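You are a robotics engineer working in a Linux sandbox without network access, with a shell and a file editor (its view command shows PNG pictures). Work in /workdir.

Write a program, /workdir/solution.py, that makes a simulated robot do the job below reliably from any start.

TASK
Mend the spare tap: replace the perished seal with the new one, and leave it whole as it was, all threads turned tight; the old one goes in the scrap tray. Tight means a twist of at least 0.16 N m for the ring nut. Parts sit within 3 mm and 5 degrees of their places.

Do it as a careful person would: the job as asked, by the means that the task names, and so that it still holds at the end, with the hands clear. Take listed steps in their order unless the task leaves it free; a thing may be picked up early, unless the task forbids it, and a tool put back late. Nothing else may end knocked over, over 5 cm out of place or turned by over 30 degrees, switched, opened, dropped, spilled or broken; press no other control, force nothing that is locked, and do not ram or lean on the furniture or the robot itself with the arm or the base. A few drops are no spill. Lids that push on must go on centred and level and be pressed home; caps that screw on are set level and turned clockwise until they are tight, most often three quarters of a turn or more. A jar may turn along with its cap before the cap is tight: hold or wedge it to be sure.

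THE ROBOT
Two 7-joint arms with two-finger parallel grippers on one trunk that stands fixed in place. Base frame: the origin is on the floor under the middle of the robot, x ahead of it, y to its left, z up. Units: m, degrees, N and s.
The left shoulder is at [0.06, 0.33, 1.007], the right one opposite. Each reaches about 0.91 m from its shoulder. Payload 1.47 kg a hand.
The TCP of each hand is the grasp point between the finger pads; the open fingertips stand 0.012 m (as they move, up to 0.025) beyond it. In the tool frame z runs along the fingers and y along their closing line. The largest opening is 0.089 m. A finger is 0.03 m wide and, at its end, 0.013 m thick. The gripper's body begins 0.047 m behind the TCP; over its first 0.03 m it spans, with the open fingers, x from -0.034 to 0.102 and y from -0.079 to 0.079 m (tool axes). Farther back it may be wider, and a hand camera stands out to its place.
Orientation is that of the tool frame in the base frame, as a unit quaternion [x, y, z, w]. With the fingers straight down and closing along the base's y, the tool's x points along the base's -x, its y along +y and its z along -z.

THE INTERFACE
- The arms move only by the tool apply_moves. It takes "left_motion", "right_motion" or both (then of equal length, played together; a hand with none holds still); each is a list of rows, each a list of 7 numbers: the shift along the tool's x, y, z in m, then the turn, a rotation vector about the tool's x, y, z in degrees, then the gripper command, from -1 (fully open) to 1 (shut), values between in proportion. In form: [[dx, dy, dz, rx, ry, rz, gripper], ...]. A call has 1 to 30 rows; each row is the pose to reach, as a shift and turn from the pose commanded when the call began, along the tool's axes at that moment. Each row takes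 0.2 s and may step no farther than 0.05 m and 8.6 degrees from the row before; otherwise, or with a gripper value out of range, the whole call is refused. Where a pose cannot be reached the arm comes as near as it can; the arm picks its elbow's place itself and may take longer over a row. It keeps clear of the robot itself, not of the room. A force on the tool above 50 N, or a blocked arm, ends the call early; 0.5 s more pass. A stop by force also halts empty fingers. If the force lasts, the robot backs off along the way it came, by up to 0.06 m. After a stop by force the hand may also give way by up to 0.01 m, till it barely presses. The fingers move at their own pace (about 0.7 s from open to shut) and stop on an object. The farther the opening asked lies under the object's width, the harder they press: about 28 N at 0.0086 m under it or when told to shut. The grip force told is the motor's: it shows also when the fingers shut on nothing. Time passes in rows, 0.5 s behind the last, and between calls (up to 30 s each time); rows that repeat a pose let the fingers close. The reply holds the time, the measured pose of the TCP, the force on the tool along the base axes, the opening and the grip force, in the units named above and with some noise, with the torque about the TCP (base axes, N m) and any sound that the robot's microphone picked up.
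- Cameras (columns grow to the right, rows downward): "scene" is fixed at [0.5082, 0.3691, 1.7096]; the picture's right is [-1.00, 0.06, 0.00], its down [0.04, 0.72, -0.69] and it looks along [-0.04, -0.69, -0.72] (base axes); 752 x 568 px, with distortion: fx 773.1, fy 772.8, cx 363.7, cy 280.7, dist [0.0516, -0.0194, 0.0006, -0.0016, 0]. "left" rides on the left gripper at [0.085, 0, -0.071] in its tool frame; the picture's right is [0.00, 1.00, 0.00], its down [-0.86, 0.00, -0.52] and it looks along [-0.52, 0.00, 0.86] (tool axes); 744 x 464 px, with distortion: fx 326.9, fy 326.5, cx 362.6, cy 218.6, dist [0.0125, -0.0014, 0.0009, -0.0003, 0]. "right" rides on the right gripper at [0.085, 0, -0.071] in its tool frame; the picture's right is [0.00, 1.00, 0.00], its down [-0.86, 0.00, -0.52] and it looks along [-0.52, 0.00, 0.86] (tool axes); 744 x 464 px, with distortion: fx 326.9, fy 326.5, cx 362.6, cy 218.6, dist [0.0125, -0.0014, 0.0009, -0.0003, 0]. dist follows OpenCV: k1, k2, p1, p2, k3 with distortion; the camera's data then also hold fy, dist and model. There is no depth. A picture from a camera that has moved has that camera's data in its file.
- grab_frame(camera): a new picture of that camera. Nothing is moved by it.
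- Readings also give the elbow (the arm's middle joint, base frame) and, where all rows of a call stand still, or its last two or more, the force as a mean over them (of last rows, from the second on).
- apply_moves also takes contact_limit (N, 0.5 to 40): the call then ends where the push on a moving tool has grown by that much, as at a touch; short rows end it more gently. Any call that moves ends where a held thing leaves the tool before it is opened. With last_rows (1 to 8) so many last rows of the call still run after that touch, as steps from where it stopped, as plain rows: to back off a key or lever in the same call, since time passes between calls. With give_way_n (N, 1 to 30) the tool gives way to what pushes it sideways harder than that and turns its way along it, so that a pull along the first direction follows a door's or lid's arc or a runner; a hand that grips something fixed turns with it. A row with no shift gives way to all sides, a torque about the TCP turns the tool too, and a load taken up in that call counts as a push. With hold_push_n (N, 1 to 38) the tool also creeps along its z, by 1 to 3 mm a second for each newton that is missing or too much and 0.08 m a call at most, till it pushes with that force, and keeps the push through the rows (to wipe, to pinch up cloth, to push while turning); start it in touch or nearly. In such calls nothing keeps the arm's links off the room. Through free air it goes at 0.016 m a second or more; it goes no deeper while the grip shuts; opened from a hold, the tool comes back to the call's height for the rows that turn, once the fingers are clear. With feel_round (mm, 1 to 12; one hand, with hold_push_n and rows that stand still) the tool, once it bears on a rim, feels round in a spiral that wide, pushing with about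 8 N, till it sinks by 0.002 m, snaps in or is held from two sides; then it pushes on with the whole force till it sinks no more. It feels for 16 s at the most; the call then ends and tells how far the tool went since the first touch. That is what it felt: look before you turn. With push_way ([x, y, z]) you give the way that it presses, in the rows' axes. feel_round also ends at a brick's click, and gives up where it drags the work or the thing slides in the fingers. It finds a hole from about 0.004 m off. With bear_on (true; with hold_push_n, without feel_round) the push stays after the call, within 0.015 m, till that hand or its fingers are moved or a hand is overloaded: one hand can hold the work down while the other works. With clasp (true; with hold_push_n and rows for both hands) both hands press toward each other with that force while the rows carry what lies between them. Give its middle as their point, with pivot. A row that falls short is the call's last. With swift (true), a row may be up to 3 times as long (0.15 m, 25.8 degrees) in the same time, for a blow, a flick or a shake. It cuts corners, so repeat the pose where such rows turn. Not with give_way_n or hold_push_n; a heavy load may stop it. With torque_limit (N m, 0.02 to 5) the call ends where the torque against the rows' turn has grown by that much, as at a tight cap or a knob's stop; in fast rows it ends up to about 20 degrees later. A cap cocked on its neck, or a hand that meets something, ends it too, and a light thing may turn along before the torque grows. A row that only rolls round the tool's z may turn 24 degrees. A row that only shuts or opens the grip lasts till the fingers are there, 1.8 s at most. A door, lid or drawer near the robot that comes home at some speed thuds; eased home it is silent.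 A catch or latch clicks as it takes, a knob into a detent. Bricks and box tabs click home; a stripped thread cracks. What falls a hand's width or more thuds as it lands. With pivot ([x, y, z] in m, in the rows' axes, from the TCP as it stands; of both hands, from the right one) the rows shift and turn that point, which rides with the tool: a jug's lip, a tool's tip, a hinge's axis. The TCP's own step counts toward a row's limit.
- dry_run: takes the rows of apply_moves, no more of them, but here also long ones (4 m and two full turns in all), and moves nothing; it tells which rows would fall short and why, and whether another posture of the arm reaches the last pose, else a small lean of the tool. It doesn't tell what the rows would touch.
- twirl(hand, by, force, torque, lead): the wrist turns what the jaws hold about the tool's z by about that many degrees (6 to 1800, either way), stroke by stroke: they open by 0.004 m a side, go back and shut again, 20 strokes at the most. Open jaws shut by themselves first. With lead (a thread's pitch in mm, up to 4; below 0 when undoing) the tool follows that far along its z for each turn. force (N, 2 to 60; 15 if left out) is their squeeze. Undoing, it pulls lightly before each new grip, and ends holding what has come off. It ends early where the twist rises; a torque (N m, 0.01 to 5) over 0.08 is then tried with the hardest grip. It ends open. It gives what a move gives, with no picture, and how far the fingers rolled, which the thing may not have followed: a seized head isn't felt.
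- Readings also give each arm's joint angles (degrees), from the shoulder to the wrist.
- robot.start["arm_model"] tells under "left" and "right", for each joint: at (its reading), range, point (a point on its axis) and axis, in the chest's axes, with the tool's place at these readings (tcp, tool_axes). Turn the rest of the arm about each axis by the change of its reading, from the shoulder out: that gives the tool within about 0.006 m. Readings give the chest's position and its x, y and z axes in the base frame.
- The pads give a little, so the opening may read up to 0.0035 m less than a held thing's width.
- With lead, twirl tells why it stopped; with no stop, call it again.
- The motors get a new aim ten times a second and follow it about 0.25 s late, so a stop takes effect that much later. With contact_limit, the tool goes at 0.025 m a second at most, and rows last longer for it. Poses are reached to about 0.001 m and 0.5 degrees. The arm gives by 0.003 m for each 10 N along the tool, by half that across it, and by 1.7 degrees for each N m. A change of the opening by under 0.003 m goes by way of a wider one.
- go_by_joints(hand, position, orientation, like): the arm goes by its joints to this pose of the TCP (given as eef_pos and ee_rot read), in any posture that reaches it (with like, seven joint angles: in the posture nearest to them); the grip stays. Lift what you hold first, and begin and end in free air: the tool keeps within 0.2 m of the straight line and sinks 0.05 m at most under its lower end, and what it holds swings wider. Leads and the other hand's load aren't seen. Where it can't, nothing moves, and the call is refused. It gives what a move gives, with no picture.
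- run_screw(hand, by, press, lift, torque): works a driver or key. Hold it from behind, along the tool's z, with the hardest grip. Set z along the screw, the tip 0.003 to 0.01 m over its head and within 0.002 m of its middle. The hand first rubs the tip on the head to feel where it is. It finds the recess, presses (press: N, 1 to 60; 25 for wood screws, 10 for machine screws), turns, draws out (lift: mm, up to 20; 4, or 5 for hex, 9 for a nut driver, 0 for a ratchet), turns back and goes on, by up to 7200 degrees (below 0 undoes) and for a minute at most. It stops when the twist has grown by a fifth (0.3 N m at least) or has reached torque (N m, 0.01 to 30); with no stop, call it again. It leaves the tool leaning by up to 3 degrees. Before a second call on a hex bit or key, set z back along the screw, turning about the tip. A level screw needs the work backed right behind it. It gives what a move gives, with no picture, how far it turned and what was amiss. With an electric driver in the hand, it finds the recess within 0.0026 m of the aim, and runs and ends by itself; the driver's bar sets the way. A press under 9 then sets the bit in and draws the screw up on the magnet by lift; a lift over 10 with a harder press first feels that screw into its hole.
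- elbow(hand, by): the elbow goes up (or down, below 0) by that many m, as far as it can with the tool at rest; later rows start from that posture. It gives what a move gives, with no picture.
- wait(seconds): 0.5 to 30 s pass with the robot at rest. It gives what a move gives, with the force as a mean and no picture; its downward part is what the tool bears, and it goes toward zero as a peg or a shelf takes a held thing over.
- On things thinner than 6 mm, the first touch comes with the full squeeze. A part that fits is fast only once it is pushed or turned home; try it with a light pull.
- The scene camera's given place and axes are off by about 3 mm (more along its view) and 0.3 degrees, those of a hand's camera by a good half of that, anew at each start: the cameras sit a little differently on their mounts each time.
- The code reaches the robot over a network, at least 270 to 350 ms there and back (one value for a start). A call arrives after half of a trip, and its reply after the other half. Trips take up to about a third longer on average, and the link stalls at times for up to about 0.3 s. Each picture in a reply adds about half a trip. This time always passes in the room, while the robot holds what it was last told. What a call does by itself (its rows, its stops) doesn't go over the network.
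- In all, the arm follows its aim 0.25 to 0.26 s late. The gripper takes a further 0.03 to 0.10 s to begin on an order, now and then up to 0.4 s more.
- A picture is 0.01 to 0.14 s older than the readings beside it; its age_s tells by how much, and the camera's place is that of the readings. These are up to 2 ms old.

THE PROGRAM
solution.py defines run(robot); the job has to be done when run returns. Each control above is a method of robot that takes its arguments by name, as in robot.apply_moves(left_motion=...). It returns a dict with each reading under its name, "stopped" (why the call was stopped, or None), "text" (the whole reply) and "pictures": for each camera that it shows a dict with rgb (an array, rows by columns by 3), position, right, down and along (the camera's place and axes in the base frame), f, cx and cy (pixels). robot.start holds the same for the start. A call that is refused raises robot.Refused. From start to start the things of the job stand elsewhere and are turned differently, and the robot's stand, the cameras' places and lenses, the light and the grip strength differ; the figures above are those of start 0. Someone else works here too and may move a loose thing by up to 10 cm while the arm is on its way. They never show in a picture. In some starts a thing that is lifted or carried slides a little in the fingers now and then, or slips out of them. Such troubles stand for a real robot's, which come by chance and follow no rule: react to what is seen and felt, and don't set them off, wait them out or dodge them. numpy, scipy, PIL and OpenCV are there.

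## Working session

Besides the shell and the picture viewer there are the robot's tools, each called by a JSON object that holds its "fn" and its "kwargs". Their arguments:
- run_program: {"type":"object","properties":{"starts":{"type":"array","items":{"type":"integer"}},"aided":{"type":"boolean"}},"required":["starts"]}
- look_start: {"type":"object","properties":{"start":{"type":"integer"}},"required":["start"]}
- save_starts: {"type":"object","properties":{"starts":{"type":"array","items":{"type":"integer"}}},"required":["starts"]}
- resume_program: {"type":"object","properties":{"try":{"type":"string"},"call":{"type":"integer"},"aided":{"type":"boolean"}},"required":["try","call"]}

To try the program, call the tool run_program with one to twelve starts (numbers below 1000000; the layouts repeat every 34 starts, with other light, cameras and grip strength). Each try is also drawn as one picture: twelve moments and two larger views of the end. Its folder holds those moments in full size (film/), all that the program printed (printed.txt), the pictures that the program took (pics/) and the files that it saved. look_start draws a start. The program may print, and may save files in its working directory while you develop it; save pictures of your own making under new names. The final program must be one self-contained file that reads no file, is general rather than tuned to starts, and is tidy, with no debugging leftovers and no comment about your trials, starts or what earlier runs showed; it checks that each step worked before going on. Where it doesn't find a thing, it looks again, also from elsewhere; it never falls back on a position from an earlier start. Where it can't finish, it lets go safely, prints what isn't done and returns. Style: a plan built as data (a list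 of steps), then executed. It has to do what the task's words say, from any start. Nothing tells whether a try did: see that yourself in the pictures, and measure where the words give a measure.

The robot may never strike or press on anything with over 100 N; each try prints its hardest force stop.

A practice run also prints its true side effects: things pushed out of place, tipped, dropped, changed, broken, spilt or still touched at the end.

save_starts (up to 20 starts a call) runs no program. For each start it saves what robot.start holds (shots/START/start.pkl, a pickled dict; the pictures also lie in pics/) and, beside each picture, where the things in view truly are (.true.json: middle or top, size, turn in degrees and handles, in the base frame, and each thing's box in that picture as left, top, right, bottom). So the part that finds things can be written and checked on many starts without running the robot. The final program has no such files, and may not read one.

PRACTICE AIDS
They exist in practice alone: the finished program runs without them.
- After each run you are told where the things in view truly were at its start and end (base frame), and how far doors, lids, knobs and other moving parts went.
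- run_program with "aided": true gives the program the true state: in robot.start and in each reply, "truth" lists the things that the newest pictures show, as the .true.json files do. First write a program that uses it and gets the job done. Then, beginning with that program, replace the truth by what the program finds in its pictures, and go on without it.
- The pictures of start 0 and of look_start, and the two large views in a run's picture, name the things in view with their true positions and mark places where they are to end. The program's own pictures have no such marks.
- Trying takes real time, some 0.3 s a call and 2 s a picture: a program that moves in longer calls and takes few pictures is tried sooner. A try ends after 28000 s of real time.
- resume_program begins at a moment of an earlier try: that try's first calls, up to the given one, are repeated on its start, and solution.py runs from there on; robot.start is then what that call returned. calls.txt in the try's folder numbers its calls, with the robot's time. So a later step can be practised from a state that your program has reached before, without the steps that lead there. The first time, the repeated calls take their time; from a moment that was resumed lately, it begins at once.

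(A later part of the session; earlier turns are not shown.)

```bash
cd /workdir && cat src/a_geom.py src/b_view.py src/bb_shape.py
```

```text
"""Mends the spare tap: strips it, changes the seal and puts it together again."""
import re
from contextlib import suppress
from copy import copy
from dataclasses import dataclass, field
from functools import cached_property, lru_cache
from itertools import accumulate, combinations, islice, product, takewhile

import cv2
import numpy as np
from scipy import ndimage
from scipy.optimize import least_squares
from scipy.spatial.distance import cdist
from scipy.spatial.transform import Rotation


class Setback(Exception):
    """A step went wrong in a way that another go may mend."""


class Loss(Setback):
    """A thing was searched for all over the bench, in vain."""


# ---------------------------------------------------------------- geometry

UP = np.array([0.0, 0.0, 1.0])


def turn(degrees):
    """Rotation matrix of a rotation vector."""
    return cv2.Rodrigues(np.radians(degrees, dtype=float))[0]


def pose(position=(0, 0, 0), axes=np.eye(3)):
    matrix = np.eye(4)
    matrix[:3, :3], matrix[:3, 3] = axes, position
    return matrix


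def nudge(six):
    """Pose of a shift (m) and a rotation vector (degrees)."""
    return pose(six[:3], turn(six[3:]))


def nudges(sixes, frame):
    """Movements of the base frame for many shifts and turns, given about a frame's origin along its axes."""
    moves = np.tile(np.eye(4), (len(sixes), 1, 1))
    moves[:, :3, :3], moves[:, :3, 3] = Rotation.from_rotvec(sixes[:, 3:], degrees=True).as_matrix(), sixes[:, :3]
    return frame @ moves @ np.linalg.inv(frame)


def six_of(matrix):
    return np.r_[matrix[:3, 3], Rotation.from_matrix(matrix[:3, :3]).as_rotvec(degrees=True)]


def apply(matrix, points):
    return points @ matrix[:3, :3].T + matrix[:3, 3]


def unit(vectors):
    return vectors / (np.linalg.norm(vectors, axis=-1, keepdims=True) + 1e-12)


def raised(matrix, by):
    return pose(UP * by) @ matrix


def heading(degrees):
    angle = np.radians(degrees)
    return np.stack([np.cos(angle), np.sin(angle), 0 * angle], -1)


def bearing(vector):
    return np.degrees(np.arctan2(vector[1], vector[0]))


def wrap(degrees):
    return (degrees + 180) % 360 - 180


def upright(position, yaw=0.0):
    return pose(position, turn(UP * yaw))


def tilt_of(matrix):
    return np.degrees(np.arccos(np.clip(matrix[2, 2], -1, 1)))


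FINGERS_DOWN = np.diag([1.0, -1.0, -1.0])


def tool(position, yaw, lean=0.0):
    """Tool pose with the camera towards yaw and the fingers leaning that way."""
    return pose(position, turn(UP * yaw) @ turn([0, -lean, 0]) @ FINGERS_DOWN)


def swing_and_yaw(matrix):
    """Splits a tool's orientation into its lean (a rotation vector) and its yaw."""
    back = -matrix[:3, 2]
    axis = np.array([-back[1], back[0], 0])
    size = np.linalg.norm(axis)
    swing = axis / max(size, 1e-9) * np.degrees(np.arctan2(size, back[2]))
    return swing, bearing(turn(-swing) @ matrix[:3, 0])


def grid(centre, half, step):
    """A level square of points round the centre."""
    ticks = np.arange(-round(half / step), round(half / step) + 1) * step
    x, y = np.meshgrid(ticks, ticks, indexing="ij")
    return np.stack([x, y, 0 * x], -1) + centre


def blur(image, sigma):
    return cv2.GaussianBlur(image, (0, 0), sigma)


# ---------------------------------------------------------------- pictures

class View:
    """A white-balanced picture with the camera that took it."""

    def __init__(self, picture):
        axes = np.transpose([picture["right"], picture["down"], picture["along"]])
        self.pose = self.given = pose(picture["position"], axes)     # as it truly is, and as it is said to be
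        self.focal = np.array([picture["f"], picture["fy"]])
        self.middle = np.array([picture["cx"], picture["cy"]])
        self.dist = picture["dist"]
        self.hand = self.opening = None     # of the hand that carries the camera
        rgb = picture["rgb"].astype(np.float32)
        light = rgb.mean(2, keepdims=True)
        exposed = (light[..., 0] > 25) & (light[..., 0] < 235)
        self.rgb = rgb / np.median((rgb / (light + 1e-3))[exposed], 0)
        self.shade = np.log(self.rgb.mean(2) + 15)

    def project(self, points):
        local = (points - self.pose[:3, 3]) @ self.pose[:3, :3]
        x, y = np.moveaxis(local[..., :2] / np.maximum(local[..., 2:], 1e-3), -1, 0)
        k1, k2, p1, p2, _ = self.dist
        r = np.minimum(x * x + y * y, 3)
        gain = 1 + k1 * r + k2 * r * r + 2 * p1 * y + 2 * p2 * x
        return np.stack([x * gain + p2 * r, y * gain + p1 * r], -1) * self.focal + self.middle

    def shows(self, points):
        pixels = self.project(points)
        return ((pixels > 2) & (pixels < np.array(self.shade.shape[::-1]) - 3)).all(-1)

    def sample(self, image, points, outside=0.0):
        """The image's values where a two-dimensional array of points shows."""
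        pixels = self.project(points).astype(np.float32)
        return cv2.remap(image, pixels, None, cv2.INTER_LINEAR, borderValue=[outside] * 3)

    def texture(self, points):
        """The fine grain on a grid of points, with strong edges damped."""
        flat = self.sample(self.shade, points, np.nan)
        return np.tanh(np.nan_to_num(blur(flat, 0.8) - blur(flat, 3)) / 0.08)

    @cached_property
    def tints(self):
        """How much each pixel is of each colour, from 0 to 1."""
        r, g, b = cv2.split(blur(self.rgb, 0.7))
        warmth = (r - b) / (r + 20)
        amounts = {
            "red": np.minimum((r - g) / (r + 20) - 0.2, 0.6 - 1.6 * (g - b) / (abs(r - b) + 10)) / 0.25,
            "blue": ((b - r) / (b + 20) - 0.15) / 0.3,
            "yellow": np.minimum((g - b) / (g + 20) - 0.2, (g - 0.55 * r) / (r + 20) * 3) / 0.3,
            "brass": np.maximum(np.minimum((g - b) / (g + 20) - 0.03, g / 200 - 0.3) / 0.15, (g - 180) / 30),
            "brown": np.minimum(warmth - 0.1, 0.8 - g / (r + 1)) / 0.1,
            "white": np.minimum((g - 85) / 50, 2.5 - 10 * abs(warmth)),
        }
        amounts["chrome"] = amounts["white"]
        return {colour: np.clip(amount, 0, 1) for colour, amount in amounts.items()}

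    @cached_property
    def edges(self):
        """Edges as vectors at twice their angle, so that both senses agree; sharp first, then ever wider."""
        soft = np.sqrt(blur(self.rgb, 0.7) + 10)
        slopes = ((cv2.Sobel(soft, -1, 1, 0) + 1j * cv2.Sobel(soft, -1, 0, 1)) ** 2).mean(2)
        slopes /= cv2.dilate(abs(slopes), np.ones((3, 3))) + 2.0
        sharp = np.dstack([slopes.real, slopes.imag]).astype(np.float32)
        return [blur(sharp, sigma) * np.hypot(1, sigma / 0.9) for sigma in (0.4, 1.2, 2.5)]

    def without(self, faces):
        """The view with no edge and no colour where these faces show."""
        cover = np.zeros(self.shade.shape, np.uint8)
        for corners in np.rint(self.project(faces[self.shows(faces).any(1)])).astype(np.int32):
            cv2.fillConvexPoly(cover, corners, 1)
        free = 1 - cv2.dilate(cover, np.ones((7, 7)))
        rest = copy(self)
        rest.edges = [layer * free[..., None] for layer in self.edges]
        rest.tints = {colour: layer * free for colour, layer in self.tints.items()}
        return rest


def likeness(first, second):
    """Local correlation of two textures."""
    spread = (blur(first * first, 4) + 0.01) * (blur(second * second, 4) + 0.01)
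    return blur(first * second, 4) / np.sqrt(spread)


def find_stand(views, radius=0.053):
    """Where most views agree on the red stand of the tap, or None."""
    step, best, where = 0.005, 1.15, None
    size = 2 * round(radius / step) - 1
    disc = cv2.getStructuringElement(cv2.MORPH_ELLIPSE, (size, size)).astype(np.float32)
    reds = [view.tints["red"] for view in views]
    for height in np.arange(0.6, 1.15, 0.01):
        points = grid([0.55, 0, height], 0.65, step)
        shares = [cv2.filter2D(view.sample(red, points), -1, disc / disc.sum()) for view, red in zip(views, reds)]
        votes = np.sqrt(np.maximum(shares, 0)).sum(0)
        if votes.max() > best:
            best, where = votes.max(), points.reshape(-1, 3)[votes.argmax()]
    return where


def texture_matches(views, centre, step, reach, half=14):
    """Pairs of (view, ray) that meet on the same speck of the worktop."""
    points = grid(centre, 0.26, step)
    flats = [view.texture(points) for view in views]
    wide = half + reach
    spots = range(wide, len(points) - wide, 2 * half)
    for (a, b), i, j in product(combinations(range(len(views)), 2), spots, spots):
        patch = flats[a][i - half:i + half + 1, j - half:j + half + 1]
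        if not patch.all():
            continue
        window = flats[b][i - wide:i + wide + 1, j - wide:j + wide + 1]
        score = cv2.matchTemplate(window, patch, cv2.TM_CCOEFF_NORMED)
        u, v = np.unravel_index(score.argmax(), score.shape)
        if score[u, v] > 0.65 and 0 < min(u, v) and max(u, v) < 2 * reach:
            low, top, high = np.transpose([score[u - 1:u + 2, v], score[u, v - 1:v + 2]])
            shift = np.array([u, v]) - reach + (low - high) / (2 * (low + high - 2 * top))
            ends = (views[a], points[i, j]), (views[b], points[i, j] + np.r_[shift, 0] * step)
            yield [(view.given, apply(np.linalg.inv(view.pose), point)) for view, point in ends]


def calibrate(views, centre):
    """The hand camera's error on its mount and the worktop's height."""
    unknown = np.r_[np.zeros(6), centre[2]]
    for step, reach in (0.002, 12), (0.0012, 4):
        matches = list(texture_matches(views, np.r_[centre[:2], unknown[6]], step, reach))
        if len(matches) < 25:
            raise Setback("the pictures of the worktop do not agree")
        given, rays = (np.array([[end[k] for end in match] for match in matches]) for k in (0, 1))

        def gaps(x):
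            cameras = given @ nudge(x[:6])
            ways = np.einsum("nkij,nkj->nki", cameras[..., :3, :3], rays)
            hits = cameras[..., :3, 3] + ways * ((x[6] - cameras[..., 2, 3]) / ways[..., 2])[..., None]
            return np.r_[(hits[:, 0] - hits[:, 1])[:, :2].ravel() / 0.0004, x[:3] / 0.002, x[3:6] / 0.3]

        for loss in "soft_l1", "cauchy":
            unknown = least_squares(gaps, unknown, loss=loss, x_scale=[1e-3] * 3 + [0.2] * 3 + [1e-3]).x
        for view in views:
            view.pose = view.given @ nudge(unknown[:6])
    return nudge(unknown[:6]), unknown[6]


class Worktop:
    """A map of the bare worktop: the places whose grain two views agree on."""

    STEP = 0.002

    def __init__(self, views, centre):
        self.points = grid(centre, 0.5, self.STEP)
        grains = [view.texture(self.points) for view in views]
        pairs = list(combinations(range(len(views)), 2))
        agreement = np.array([likeness(grains[a], grains[b]) for a, b in pairs])
        means = np.array([(grains[a] + grains[b]) / 2 for a, b in pairs])
        self.grain = np.take_along_axis(means, agreement.argmax(0)[None], 0)[0]
        bare = ndimage.binary_closing(agreement.max(0) > 0.65, iterations=3)
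        self.bare = ndimage.binary_opening(bare, iterations=5)
        self.margin = self.headroom = None

    def read(self, layer, points):
        cells = np.rint((points[..., :2] - self.points[0, 0, :2]) / self.STEP).astype(int)
        return layer[tuple(np.moveaxis(cells.clip(0, len(layer) - 1), -1, 0))]

    def complete(self, columns, shoulder):
        """Counts in what known things hide; the air before the worktop's edge is free for the hand."""
        hid = np.zeros_like(self.bare)
        for x, y, radius, _ in columns:
            hid |= np.hypot(self.points[..., 0] - x, self.points[..., 1] - y) < radius + 0.03
        pieces, _ = ndimage.label(ndimage.binary_closing(self.bare | ndimage.binary_fill_holes(hid), iterations=5))
        middle = len(pieces) // 2
        known = pieces == pieces[middle, middle]
        outward = (self.points - shoulder) * [1, 1, 0]
        distance = np.linalg.norm(outward, axis=-1)
        before = np.any([self.read(known, shoulder + outward * k) for k in np.arange(1, 4, 0.15)], 0)
        free = known | (before & (distance < distance[middle, middle]))
        self.margin, self.headroom = (self.depth(area) for area in (known, free))

    def depth(self, area):
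        """How far each place lies inside an area; negative outside."""
        return (ndimage.distance_transform_edt(area) - ndimage.distance_transform_edt(~area)) * self.STEP


# ---------------------------------------------------------------- shapes and how they show in pictures

def lathe(*profile, sides=36):
    """Rows of corners of a turned body, from its profile (radius, height) in mm."""
    round_about = heading(np.linspace(0, 360, sides, endpoint=False))
    return np.array([max(radius, 0.1) * round_about + UP * height for radius, height in profile]) / 1000


def block(low, high, chamfer=0):
    """Rows of corners of a box between two corners in mm; its top may be chamfered."""
    square, half = np.array([[1, -1, 0], [1, 1, 0], [-1, 1, 0], [-1, -1, 0]]), np.subtract(high, low) / 2
    top = [(half, half[2] - chamfer), (half - chamfer, half[2])] if chamfer else [(half, half[2])]
    levels = (half / 100, -half[2]), (half, -half[2]), *top, (half / 100, half[2])
    return (np.array([square * size + UP * level for size, level in levels]) + half + low) / 1000


def pipe(radius, start, end, round_end=False):
    """Rows of corners of a round bar between two points in mm."""
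    way = np.subtract(end, start)
    dome = heading(np.array([0, 30, 60, 90]))[:, :2] if round_end else np.array([[1, 0], [0, 0]])
    rows = lathe((0, 0), (radius, 0), *(dome * radius + [0, np.linalg.norm(way)]), sides=20)
    return apply(pose(np.divide(start, 1000), Rotation.align_vectors(way, UP)[0].as_matrix()), rows)


class Shape:
    """A surface of four-cornered faces, made from bodies (colour, rows of corners)."""

    def __init__(self, *bodies):
        faces, colours, ends, pairs = [], [], [], []
        for colour, rows in bodies:
            beside, above = np.roll(rows, -1, 1), np.roll(rows, -1, 0)
            index = len(colours) + np.arange(rows[..., 0].size).reshape(rows.shape[:2])
            faces += [*np.stack([rows, beside, np.roll(beside, -1, 0), above], 2).reshape(-1, 4, 3)]
            colours += [*np.repeat(np.broadcast_to(colour, len(rows)), rows.shape[1])]
            for axis, other in enumerate((beside, above)):
                ends += [*np.stack([rows, other], 2).reshape(-1, 2, 3)]
                pairs += [*np.stack([index, np.roll(index, 1, axis)], 2).reshape(-1, 2)]
        self.faces, self.colours, ends = np.array(faces), np.array(colours), np.array(ends)
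        spans = np.cross(self.faces[:, 2] - self.faces[:, 0], self.faces[:, 3] - self.faces[:, 1])
        self.normals = unit(spans)
        counts = np.ceil(np.linalg.norm(ends[:, 1] - ends[:, 0], axis=1) / 0.0045 - 0.1).astype(int)
        shares = np.concatenate([(np.arange(count) + 0.5) / count for count in counts])[:, None]
        starts, ways = np.repeat(ends[:, 0], counts, 0), np.repeat(ends[:, 1] - ends[:, 0], counts, 0)
        self.marks, self.strokes = starts + shares * ways, ways / np.repeat(counts, counts)[:, None]
        self.pairs = np.repeat(pairs, counts, 0)
        dice, areas = np.random.default_rng(0), np.linalg.norm(spans, axis=1)
        self.spotted = dice.choice(len(areas), 300, p=areas / areas.sum())
        self.spots = np.einsum("nk,nki->ni", dice.dirichlet([1.5] * 4, 300), self.faces[self.spotted])
        self.middle = self.spots.mean(0)


def hidden(view, points, things):
    """Which points lie behind a face of the things (shape, pose)."""
    pixels = view.project(points)
    gone = np.zeros(len(points), bool)
    for shape, where in things:
        faces, normals = apply(where, shape.faces), shape.normals @ where[:3, :3].T
        corners, levels = view.project(faces), (faces[:, 0] * normals).sum(1)
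        near = ((corners.max(1) > pixels.min(0)) & (corners.min(1) < pixels.max(0))).all(1)
        near &= normals @ view.pose[:3, 3] > levels
        corners = corners[near]
        covered = points @ normals[near].T < levels[near] - 0.0006
        for start, end in zip(corners.transpose(1, 0, 2), np.roll(corners, -1, 1).transpose(1, 0, 2)):
            outward = (end - start) @ [[0, 1], [-1, 0]]
            covered &= pixels @ outward.T <= (start * outward).sum(1)
        gone |= covered.any(1)
    return gone


class Outline:
    """The edges and colours that a shape at a pose should show in one view, with other things before it."""

    def __init__(self, view, shape, where, others=None):
        self.view = view
        normals = shape.normals @ where[:3, :3].T
        sight = unit(view.pose[:3, 3] - apply(where, shape.faces.mean(1)))
        facing = (normals * sight).sum(1)
        # Bare metal is bright only where it mirrors the ceiling rather than the dark worktop.
        mirrored = np.clip((2 * facing * normals[:, 2] - sight[:, 2]) / 0.3, 0.15, 1)
        light = np.where(np.isin(shape.colours, ("chrome", "brass")), mirrored, 1) * (facing > 0)
        one, other = shape.pairs.T
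        crease = (normals[one] * normals[other]).sum(1) < 0.85
        contrast = np.maximum(abs(light[one] - light[other]), 0.5 * crease * np.minimum(light[one], light[other]))
        shown = np.flatnonzero(contrast > 0.07)
        lit = np.flatnonzero((light * (facing > 0.2))[shape.spotted] > 0.7)
        marks, spots = apply(where, shape.marks[shown]), apply(where, shape.spots[lit])
        points, count = np.r_[marks, spots], len(marks)
        seen = own = ~hidden(view, points, [(shape, where)])
        if others is not None:
            seen = own & view.shows(points) & ~hidden(view, points, others)
        along = (view.project(marks + shape.strokes[shown] @ where[:3, :3].T) - view.project(marks)) @ [1, 1j]
        weights, across = contrast[shown] * abs(along), -(along / (abs(along) + 1e-9)) ** 2
        self.whole, self.part = weights[own[:count]].sum(), weights[seen[:count]].sum()
        self.marks = marks[seen[:count]]
        self.wanted = (np.c_[across.real, across.imag] * weights[:, None])[seen[:count]]
        colours = shape.colours[shape.spotted[lit]]
        self.spots = {colour: spots[seen[count:] & (colours == colour)] for colour in set(colours[seen[count:]])}

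    def thinned(self):
        """The outline with just enough points for a wide search."""
        weights = np.linalg.norm(self.wanted, axis=1)
        kept = np.searchsorted(np.cumsum(weights), (np.arange(60) + 0.5) / 60 * weights.sum())
        self.marks, self.wanted = self.marks[kept], unit(self.wanted[kept]) * self.part / 60
        self.spots = {colour: spots[::4] for colour, spots in self.spots.items()}
        return self

    def match(self, moves, width):
        """For each movement, the length of outline that lies on edges, and the share of the colours that show."""
        def at(image, points):
            return self.view.sample(image, points @ moves[:, :3, :3].transpose(0, 2, 1) + moves[:, None, :3, 3])

        if len(self.marks) < 5:
            return np.zeros((2, len(moves)))
        edges = np.einsum("nki,ki->n", at(self.view.edges[width], self.marks), self.wanted)
        colours = sum(at(self.view.tints[colour], spots).sum(1) for colour, spots in self.spots.items())
        return np.array([edges, 0 * edges + colours * self.part / max(sum(map(len, self.spots.values())), 1)])


@dataclass
class Sighting:
    """How well a shape at a pose agrees with the pictures, each from 0 to about 1."""

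    pose: np.ndarray
    edges: float
    colour: float
    visible: float

    @property
    def merit(self):
        return (self.edges + 0.4 * self.colour) * min(1.0, 1.6 * self.visible) * min(1.0, 0.4 + 2 * self.colour)


def agreement(outlines, moves, width):
    """The agreement of edges and of colours for each movement."""
    total = sum(outline.part for outline in outlines) + 1e-9
    return np.concatenate([sum(outline.match(batch, width) for outline in outlines)
                           for batch in np.array_split(moves, len(moves) // 2000 + 1)], 1) / total


def fit(views, shape, where, spread, others, axes=np.eye(3)):
    """Settles a shape on the pictures' edges; spread is the doubt about its shifts and turns along the axes."""
    dice, spread = np.random.default_rng(0), np.array(spread, float)
    frame = pose(apply(where, shape.middle), axes)
    mean, scatter, found = np.zeros(6), np.eye(6), where
    for width, rounds in (2, 3), (1, 3), (0, 7):
        outlines = [Outline(view, shape, found, others(view)) for view in views]
        undo = where @ np.linalg.inv(found)
        for _ in range(rounds):
            tries = dice.multivariate_normal(mean, scatter, 25 * np.count_nonzero(spread) ** 2 // 2 + 30)
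            edges, colour = agreement(outlines, nudges(tries * spread, frame) @ undo, width)
            best = tries[np.argsort(edges + 0.1 * colour - 0.004 * (tries ** 2).sum(1))[-len(tries) // 7:]]
            scatter = 0.1 * scatter + 0.9 * (best - mean).T @ (best - mean) / len(best)
            mean = best.mean(0)
        found = nudges(mean[None] * spread, frame)[0] @ where
    outlines = [Outline(view, shape, found, others(view)) for view in views]
    visible = max(outline.part / (outline.whole + 1e-9) for outline in outlines)
    return Sighting(found, *agreement(outlines, np.eye(4)[None], 0)[:, 0], visible)


def candidates(views, shape, starts, reach, step=0.005):
    """The likeliest distinct poses among the starts, each shifted about the level by up to reach."""
    shifts = grid(np.zeros(3), reach, step).reshape(-1, 3)
    moves = nudges(np.c_[shifts, 0 * shifts], np.eye(4))
    ranked = []
    for where in starts:
        edges, colour = agreement([Outline(view, shape, where).thinned() for view in views], moves, 2)
        merits = edges + 0.4 * colour
        ranked += [(merits[index], moves[index] @ where) for index in np.argsort(merits)[-40:]]
    kept = []
    for _, where in sorted(ranked, key=lambda each: -each[0]):
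        spots = apply(where, shape.spots[:20])
        if all(abs(spots - other).max() > 0.018 for other in kept):
            kept.append(spots)
            yield where
```

```bash
cd /workdir && cat src/c_parts.py src/d_arm.py
```

```text
# ---------------------------------------------------------------- the tap and its parts

@dataclass(eq=False)
class Thing:
    """Something on the worktop. Its frame lies at the bottom of its bore, with x along its lever or tube."""

    name: str
    shape: Shape
    bulk: list              # upright columns (x, y, radius, top) that enclose it
    width: float = 0.0      # where the fingers hold it
    bite: float = 0.0       # height of the fingertips over its underside
    seat: float = 0.0       # height of its place on the tap over the worktop
    round: bool = True
    rests: list = field(default_factory=lambda: [np.eye(4)])    # the ways it can lie, the upright one first
    snaps: bool = False     # whether it is a push fit
    close_up: Shape = None  # a finer shape, if more shows of it in the fingers
    pose: np.ndarray = None
    yaw: float = 0.0        # its heading on the tap

    @property
    def middle(self):
        return apply(self.pose, self.shape.middle)

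    @property
    def tipped(self):
        return tilt_of(self.pose) > 40

    def columns(self, where):
        """Upright columns (x, y, radius, top) in the base frame that enclose the thing at that pose."""
        if tilt_of(where) > 40:
            return np.insert(apply(where, self.shape.spots[:120]) + UP * 0.002, 2, 0.005, 1)
        bulk = np.array(self.bulk)
        tops = apply(where, bulk[:, [0, 1, 3]])
        return np.c_[tops[:, :2], bulk[:, 2], tops[:, 2] + bulk[:, 2] * np.sin(np.radians(tilt_of(where)))]


POST_TOP, SPINDLE_TOP = 0.133, 0.167
THREAD_PITCH, THREAD_LENGTH, TIGHT = 0.0015, 0.009, 0.16
TUBE_RISE, TUBE_GRIP = 17, np.array([0.055, 0, 0.030])
TRAY_HALF, TRAY_FLOOR, TRAY_RIM = (0.06, 0.045), 0.004, 0.022


def ring(colour, inner, outer, height):
    return colour, lathe((inner, 0.5), (outer, 0.5), (outer, height), (inner, height))


def tap_body():
    shape = Shape(("red", lathe((0, 3), (53.5, 3), (53.5, 13), (45, 22), (33.5, 25), (33.5, 36), (0, 36))),
                  ("chrome", lathe((0, 36), (24, 36), (24, 60), (0, 60))),
                  ("brass", lathe((0, 60), (15.5, 60), (15.5, 112), (17, 112), (17, 133), (0, 133))),
                  ("blue", lathe((0, 133), (14.5, 133), (14.5, 143.5), (0, 143.5))),
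                  ("white", block((-4.4, -4.4, 143.5), (4.4, 4.4, 168))))
    bulk = [(0, 0, 0.056, 0.03), (0, 0, 0.033, 0.04), (0, 0, 0.024, 0.06), (0, 0, 0.017, 0.143), (0, 0, 0.007, SPINDLE_TOP),
            (-0.06, 0, 0.007, 0.025), *((-0.074, y, 0.007, 0.025) for y in (0, -0.014, -0.028, -0.042))]
    return Thing("tap", shape, bulk, round=False)


def scrap_tray():
    angles = np.add.outer([0, 90, 180, 270], [0, 30, 60, 90]).ravel()
    corners = np.repeat([[1, 1, 0], [-1, 1, 0], [-1, -1, 0], [1, -1, 0]], 4, 0) * [0.0485, 0.0335, 0]
    outer, inner = corners + heading(angles) * 0.0115, corners + heading(angles) * 0.0085
    rows = [outer / 100, outer, outer + UP * TRAY_RIM, inner + UP * TRAY_RIM, inner + UP * 0.006, inner / 100 + UP * 0.004]
    rim = np.linspace(outer, np.roll(outer, 1, 0), 17).reshape(-1, 3)
    bulk = [(x, y, 0.004, TRAY_RIM) for x, y, _ in rim[np.unique(np.rint(rim / 0.005), axis=0, return_index=True)[1]]]
    return Thing("scrap tray", Shape(("yellow", np.array(rows))), bulk, round=False)


def grounded(shape, axes):
    """The pose that has a shape, so turned, touch a level floor under its middle."""
    return pose(np.r_[-(axes @ shape.middle)[:2], -(shape.faces @ axes[2]).min()], axes)


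def lying(shape, *downs):
    """Poses of a shape on the floor, with each of these directions of it pointing down."""
    return [grounded(shape, Rotation.align_vectors(-UP, down)[0].as_matrix()) for down in downs]


def plain_ring(name, colour, bite, seat, inner=18, outer=24, height=8):
    shape = Shape(ring(colour, inner, outer, height))
    return Thing(name, shape, [(0, 0, outer / 1000, height / 1000)], outer / 500, bite, seat,
                 rests=[np.eye(4), *lying(shape, (0, 1, 0))])


def handle_shape(slope, lever):
    dot = lathe((0, 25), (2.3, 25), (2.3, 26), (0, 26), sides=12)
    return Shape(("chrome", lathe((0, 0), (19, 0), (18.3, 21.5), (9, 24.3), (0, 25.3))),
                 ("chrome", apply(nudge([0.012, 0, 0, 0, -slope, 0]), lever)),
                 ("blue", dot + [0, 0.004, 0]), ("red", dot - [0, 0.004, 0]))


def make_parts():
    handle = handle_shape(7.7, block((0, -8, 17.5), (77, 8, 22.5)))
    shroud = Shape((["white"] + ["chrome"] * 3 + ["white"] * 3,
                    lathe((25.5, 0), (28, 0), (28, 25), (22, 31), (8.5, 31), (8.5, 26), (25.5, 22))))
    spout = Shape(ring("chrome", 18, 24.5, 42), ("chrome", pipe(10.5, (22, 0, 20.5), (63, 0, 23.5))),
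                  ("chrome", pipe(10.5, (59, 0, 22.7), (140.5, 0, 55.3), round_end=True)),
                  ("chrome", pipe(11, (140.5, 0, 15), (140.5, 0, 47))))
    lever = [(x, 0, 0.012, 0.033) for x in (0.025, 0.042, 0.059, 0.076)]
    tube = [(x, 0, 0.012, 0.026 + 0.3 * x) for x in np.arange(0.035, 0.145, 0.015)]
    parts = [
        Thing("handle", handle, [(0, 0, 0.019, 0.03), *lever], 0.038, 0.003, 0.153, False,
              lying(handle, (0, 0, -1), (0.13, 1, 0), (0.13, -1, 0), (-0.08, 0, 1), (0.36, 0, -1)), snaps=True,
              close_up=handle_shape(8.6, block((0, -8.3, 17.2), (77, 8.3, 22.2), chamfer=1.45))),
        Thing("shroud", shroud, [(0, 0, 0.028, 0.031)], 0.056, 0.005, 0.120,
              rests=lying(shroud, (0, 0, -1), (0, 0, 1), (0, 1, 0)), snaps=True),
        plain_ring("ring nut", "brass", 0.003, 0.1185, 18.2, 23, 14),
        plain_ring("slip ring", "white", 0.0015, 0.110),
        Thing("spout", spout, [(0, 0, 0.0245, 0.042), *tube], 0.021, 0.0, 0.068, False,
              lying(spout, (0.12, 0, -1), (0.1, 1, 0), (0.1, -1, 0), (-0.145, 0, 1))),
        plain_ring("old seal", "brown", 0.0012, 0.060),
        plain_ring("new seal", "blue", 0.0015, 0.060),
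    ]
    return {part.name: part for part in parts}


def grips(part):
    """Ways to hold an upright part: (cost, tool pose in the part's frame)."""
    if part.name == "spout":
        tube = turn([0, -TUBE_RISE, 0])[:, 0]
        for roll in 0, -12, 12, -24, 24:
            yield abs(roll) * 2e-4, pose(TUBE_GRIP, turn(tube * roll)) @ tool(UP * 0.014, 180)
        return
    ways = product(range(0, 360, 15), (0, 15, 30, 55)) if part.round else product((0, -20, 20), (0, -20, 20))
    for yaw, lean in ways:
        # The fingers' lowest corner goes where the pads cover most of the part's flank.
        side = np.copysign(0.015, lean)
        corner = -0.004 / np.tan(np.radians(2 * lean)) if lean else -side
        at_corner = tool(heading(yaw) * corner + UP * part.bite, yaw, lean)
        cost = abs(lean) * 2e-4 + (0 if part.round else abs(yaw) * 3e-5)
        yield cost, at_corner @ pose([side, 0, -fingertip(part.width)])


def pinches(part):
    """Ways to take hold of a part that has fallen over: (width, tool pose in the part's frame)."""
    if part.name == "handle":
        lever = turn([0, -8.6, 0]) @ turn([90, 0, 0])
        places = [(0.005, [x, 0, 0.018 + 0.15 * x], lever) for x in (0.042, 0.062)]
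        places += [(part.width, UP * z, turn(UP * spin)) for z in (0.006, 0.012) for spin in range(0, 180, 20)]
    elif part.name == "spout":
        places = [(0.022, [0.06, 0, 0.024], turn([0, -13, 0]) @ turn([spin, 0, 0])) for spin in range(0, 180, 10)]
    else:
        places = [(part.width, part.shape.middle * [0, 0, 0.8], turn(UP * spin)) for spin in range(0, 180, 10)]
    for (width, centre, axes), flip, pitch in product(places, (0, 180), range(0, 360, 12)):
        grip = pose(centre, axes @ turn([0, pitch, 0]) @ turn(UP * flip)) @ pose(UP * (0.008 - fingertip(width)))
        x, y, z = apply(np.linalg.inv(grip), part.shape.spots).T
        beside = (abs(x) < 0.018) & (abs(y) > width / 2 + 0.003) & (z < fingertip(width) + 0.003)
        if not beside.any() and z.min() > -0.04:
            yield width, grip


# ---------------------------------------------------------------- the arm

WIDEST = 0.089
UPPER_ARM, FOREARM, FOREARM_CRANK = 0.298, 0.351, 12.7


def fingertip(opening):
    """How far the fingertips stand beyond the TCP; they swing on links of 55 mm."""
    return np.sqrt(0.055 ** 2 - (opening / 2 - 0.009) ** 2) - 0.030


@lru_cache
def hand_points(opening):
    """Points that fill the hand, in the tool frame."""
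    gap = opening / 2
    halves = [
        ((-0.015, 0.015), (gap, gap + 0.013), (-0.015, fingertip(opening))),
        ((-0.018, 0.018), (gap, gap + 0.032), (-0.047, -0.018)),
        ((-0.034, 0.034), (0, 0.06 + 0.2 * opening), (-0.13, -0.047)),
        ((0.073, 0.112), (0, 0.022), (-0.10, -0.06)),
        ((-0.065, 0.08), (0, 0.03), (-0.13, -0.087)),
        ((-0.05, 0.05), (0, 0.05), (-0.22, -0.13)),
    ]
    points = []
    for box in halves:
        spacing = 0.008 if box[2][1] > 0 else 0.014 if box[2][1] > -0.08 else 0.03
        ticks = [np.linspace(low, high, int(np.ceil((high - low) / spacing)) + 1) for low, high in box]
        points += [point for point in product(*ticks) if any(v in ends for v, ends in zip(point, box))]
    return np.r_[points, np.multiply(points, [1, -1, 1])]


@lru_cache(4)
def finger_shape(opening):
    gap, tip = opening * 500, fingertip(opening) * 1000
    halves = [block((-15, gap, -18), (15, gap + 13, tip)), block((-17, gap, -55), (17, gap + 30, -18))]
    return Shape(*(("black", rows) for half in halves for rows in (half, half * [-1, -1, 1])))


class Arm:
    """One arm. It keeps track of the commanded pose, from which all rows count."""

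    ROLL_LIMIT = 168

    def __init__(self, robot, side):
        self.robot, self.side, self.reply = robot, side, robot.start
        self.model = {name: np.array(value) for name, value in robot.start["arm_model"][side].items()}
        self.chest = pose(robot.start["chest position"], np.transpose(robot.start["chest axes"]))
        self.shoulder = apply(self.chest, self.model["point"][1])
        self.hand_sign = 1 if side == "right" else -1
        self.aim = self.measured
        self.command = -1.0
        self.camera = np.linalg.inv(self.measured) @ View(robot.start["pictures"][side]).given
        self.mount = np.eye(4)
        self.snapped = False        # whether a push fit was last heard to take rather than to let go

    def reading(self, name):
        return np.array(self.reply[f"{self.side}_{name}"])

    @property
    def measured(self):
        return pose(self.reading("eef_pos"), Rotation.from_quat(self.reading("ee_rot")).as_matrix())

    @property
    def opening(self):
        return float(self.reading("opening"))

    @property
    def force(self):
        return self.reading("mean force" if f"{self.side}_mean force" in self.reply else "force")

    @property
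    def wrist_roll(self):
        """The last joint's angle, clockwise from above."""
        return self.hand_sign * self.reading("joint angles")[6]

    def azimuth(self, position):
        return bearing(position - self.shoulder)

    def outward(self, target):
        """The level direction across the plane of the arm, away from the other arm."""
        return heading(self.azimuth(target[:3, 3]) - 90 * self.hand_sign)

    def twist(self, target):
        """The hand's yaw against the plane of the arm, which the last joint has to supply."""
        return wrap(swing_and_yaw(target)[1] - self.azimuth(target[:3, 3]))

    def wrist(self, target):
        """The wrist's centre: behind the hand and set off towards the shoulder."""
        along = target[:3, 2]
        behind = target[:3, 3] - 0.247 * along
        aside = self.shoulder - behind - along * (along @ (self.shoulder - behind))
        return behind + 0.076 * aside / np.linalg.norm(aside)

    def stretch(self, target):
        """How far the wrist has to be from the shoulder."""
        return np.linalg.norm(self.wrist(target) - self.shoulder)

    def bend(self, target):
        """How far the wrist is from straight, where the elbow would swing about, and the roll that this takes up."""
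        wrist = self.wrist(target) - self.shoulder
        span, ahead = np.linalg.norm(wrist), heading(bearing(wrist))
        at_wrist = np.arccos(min(1, (span ** 2 + FOREARM ** 2 - UPPER_ARM ** 2) / (2 * span * FOREARM)))
        slope = np.arcsin(wrist[2] / span) - at_wrist - np.radians(FOREARM_CRANK)
        down, left = np.array([ahead * np.sin(slope) - UP * np.cos(slope), [-ahead[1], ahead[0], 0]]) @ target[:3, 2]
        return np.degrees([down + 0.5 * abs(left), 0.85 * np.arctan2(left, down)])

    def reaches(self, target):
        wrist = self.wrist(target) - self.shoulder
        if np.linalg.norm(wrist) > 0.64 or np.hypot(*wrist[:2]) < 0.17:
            return False
        twist, (bend, roll) = self.twist(target), self.bend(target)
        return bend > 0 and max(abs(twist), abs(twist + roll)) < self.ROLL_LIMIT

    def drawn_in(self, target):
        """The pose moved towards the shoulder until the arm is long enough for it."""
        for _ in range(40):
            if self.stretch(target) > 0.64:
                target = pose(heading(self.azimuth(target[:3, 3])) * -0.005) @ target
        return target

    def look(self):
        """A picture from the hand's camera, placed by the arm's own readings so that eye and hand agree."""
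        self.reply = {**self.reply, **self.robot.grab_frame(camera=self.side)}
        view = View(self.reply["pictures"][self.side])
        view.hand, view.opening = self.measured, self.opening
        view.given = view.hand @ self.camera
        view.pose = view.given @ self.mount
        return view

    def send(self, rows, **options):
        """Plays rows; tells whether a limit given in the options ended them."""
        motion = [[float(value) for value in (*row, self.command)] for row in rows]
        self.reply = self.robot.apply_moves(**{f"{self.side}_motion": motion}, **options)
        stopped, last = self.reply["stopped"], np.array(rows[-1])
        for sound in re.findall(r"\b(snap|pop)\b", self.reply["text"]):
            self.snapped = sound == "snap"
        if stopped and "contact_limit" in options and "row's line" in stopped:
            reached = six_of(np.linalg.inv(self.aim) @ self.measured)
            last *= reached[:3] @ last[:3] / (last[:3] @ last[:3])
            self.aim = self.aim @ nudge(last)
            return True
        self.aim = self.aim @ nudge(last)
        error = six_of(np.linalg.inv(self.aim) @ self.measured)
        astray = np.linalg.norm(error[:3]) > 0.012 or np.linalg.norm(error[3:]) > 5
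        if stopped or astray or "hold_push_n" in options:
            self.aim = self.measured
        elif len(rows) > 2 and np.allclose(rows[-1], rows[-3]) and np.linalg.norm(self.force) < 3:
            self.aim = self.aim @ nudge(0.4 * error)
        if stopped and ("feel_round" in options or "torque_limit" in options and "torque grew" in stopped):
            return True
        if stopped or (astray and not options):
            raise Setback(stopped or "the arm fell short")
        return False

    def between(self, start, end, pace):
        """Poses from start to end, turning the way that the last joint allows."""
        (swing, yaw), (last_swing, _) = swing_and_yaw(start), swing_and_yaw(end)
        way = end[:3, 3] - start[:3, 3]
        by = self.twist(end) - self.twist(start) + self.azimuth(end[:3, 3]) - self.azimuth(start[:3, 3])
        count = int(max(np.linalg.norm(way) / pace, (abs(by) + np.linalg.norm(last_swing - swing)) / 8)) + 1
        return [pose(start[:3, 3] + t * way, turn(swing + t * (last_swing - swing))) @ tool(0, yaw + t * by)
                for t in np.arange(1, count + 1) / count]

    def path(self, targets, pace):
        return [each for start, end in zip([self.aim, *targets], targets) for each in self.between(start, end, pace)]

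    def play(self, poses, rest, **options):
        poses = poses + poses[-1:] * rest
        while poses:
            rows = [six_of(np.linalg.inv(self.aim) @ each) for each in poses[:30]]
            rows = list(takewhile(lambda row: np.linalg.norm(row[3:]) < 165, rows))
            if self.send(rows, **options):
                return True
            poses = poses[len(rows):]
        return False

    def move(self, *targets, pace=0.03, rest=2, **options):
        return self.play(self.path(targets, pace), rest, **options)

    def feel(self, target, limit, pace=0.004):
        """Moves gently; tells whether something stopped the hand."""
        return self.move(target, pace=pace, contact_limit=limit)

    def slide(self, target, limit):
        """Moves gently and goes on after a graze; tells whether the hand jammed."""
        for _ in range(8):
            before = self.measured
            if not self.feel(target, limit, 0.003):
                return False
            if np.linalg.norm((self.measured - before)[:3, 3]) < 0.0012:
                break
        return True

    def feel_round(self, push):
        """Feels round in a spiral for the way in, and pushes on downwards."""
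        self.send([np.zeros(6)] * 2, hold_push_n=push, feel_round=4, push_way=(-self.aim[2, :3]).tolist())

    def roll(self, degrees, advance=0.0, pace=23, **options):
        """Turns clockwise about the tool's axis while advancing along it."""
        count = int(abs(degrees) / pace) + 1
        shares = [*np.arange(1, count + 1) / count, 1, 1]
        return self.send([np.array([0, 0, advance, 0, 0, degrees]) * share for share in shares], **options)

    def ask_opening(self, opening):
        self.command = float(np.clip(1 - 2 * opening / WIDEST, -1, 1))

    def set_opening(self, opening):
        self.ask_opening(opening)
        self.send([np.zeros(6)])

    def change_posture(self, target, like):
        orientation = Rotation.from_matrix(target[:3, :3]).as_quat()
        self.reply = self.robot.go_by_joints(hand=self.side, position=target[:3, 3].tolist(),
                                             orientation=orientation.tolist(), like=[float(q) for q in like])
        self.aim = self.measured
        if self.reply["stopped"]:
            raise Setback(self.reply["stopped"])

    def linkage(self, joints):
        """The tool's pose, its Jacobian and a point of each joint at these readings."""
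        model, link, points, axes = self.model, self.chest, [], []
        for point, axis, change in zip(model["point"], model["axis"], joints - model["at"]):
            points.append(apply(link, point))
            axes.append(link[:3, :3] @ axis)
            swing = turn(axis * change)
            link = link @ pose(point - swing @ point, swing)
        hand = link @ pose(model["tcp"], model["tool_axes"].T)
        return hand, np.c_[np.cross(axes, hand[:3, 3] - points), axes].T, np.array(points)

    def follow(self, joints, target, rounds=3):
        """The joints that reach the target with the least movement, as the arm's own control finds them."""
        for _ in range(rounds):
            hand, jacobian, _ = self.linkage(joints)
            error = np.r_[target[:3, 3] - hand[:3, 3], cv2.Rodrigues(target[:3, :3] @ hand[:3, :3].T)[0].ravel()]
            change = np.degrees(jacobian.T @ np.linalg.solve(jacobian @ jacobian.T + 1e-5 * np.eye(6), error))
            joints = joints + change / max(1, abs(change).max() / 15)
        return joints

    def strays(self, joints):
        """By how much a posture misses having the elbow up and no farther out than the shoulder, and the roll in range."""
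        elbow, wrist = self.linkage(joints)[2][[3, 5]] - self.shoulder
        out, aside = -self.hand_sign * elbow[1], abs(elbow @ heading(bearing(wrist) + 90))
        return np.maximum([3 * (out - 0.025), aside - 0.09, (abs(joints[6]) - 172) / 200], 0).sum()

    def swivels(self, joints):
        """Runs of postures that swing the elbow ever farther round, either way, with the tool at rest."""
        for sense in 1, -1:
            steps = [joints]
            for _ in range(7):
                jacobian = self.linkage(steps[-1])[1]
                way = np.array([(-1) ** k * np.linalg.det(np.delete(jacobian, k, 1)) for k in range(7)])
                steps = [*steps, self.follow(steps[-1] + sense * 15 * way / abs(way).max(), self.aim)]
                yield steps

    def tuck(self, path):
        """Swings the elbow to where it will stray least along a path; tells for how many of its poses that will do."""
        def forecast(joints):
            return np.array([self.strays(each) for each in accumulate(path, self.follow, initial=joints)])

        def cost(steps):
            ahead = np.average(forecast(steps[-1]), weights=0.9 ** np.arange(len(path) + 1))
            return ahead + 5e-4 * len(steps) + max(map(self.strays, steps))

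        here, now = self.aim, self.reading("joint angles")
        if forecast(now).max() > 0.005:
            with suppress(self.robot.Refused):
                for joints in min([now], *self.swivels(now), key=cost)[1:]:
                    self.change_posture(here, joints)
        ahead = forecast(self.reading("joint angles"))
        return max(4, sum(np.maximum.accumulate(ahead[1:]) < ahead[0] + 0.02))

    def glide(self, *targets, pace, rest=2):
        """Moves through free air, minding the elbow on the way and for a descent at the end."""
        path = self.path(targets, pace)
        while path:
            count = self.tuck([*path, raised(path[-1], -0.07)])
            self.play(path[:count], rest)
            path = path[count:]

    def unfold(self, target):
        """Goes to a pose with the elbow up and the last joint mid-range."""
        half = self.hand_sign * self.azimuth(target[:3, 3]) / 2
        self.change_posture(target, self.follow(np.array([half, -15, half, 80, 0, 90, 0]), target, 20))
```

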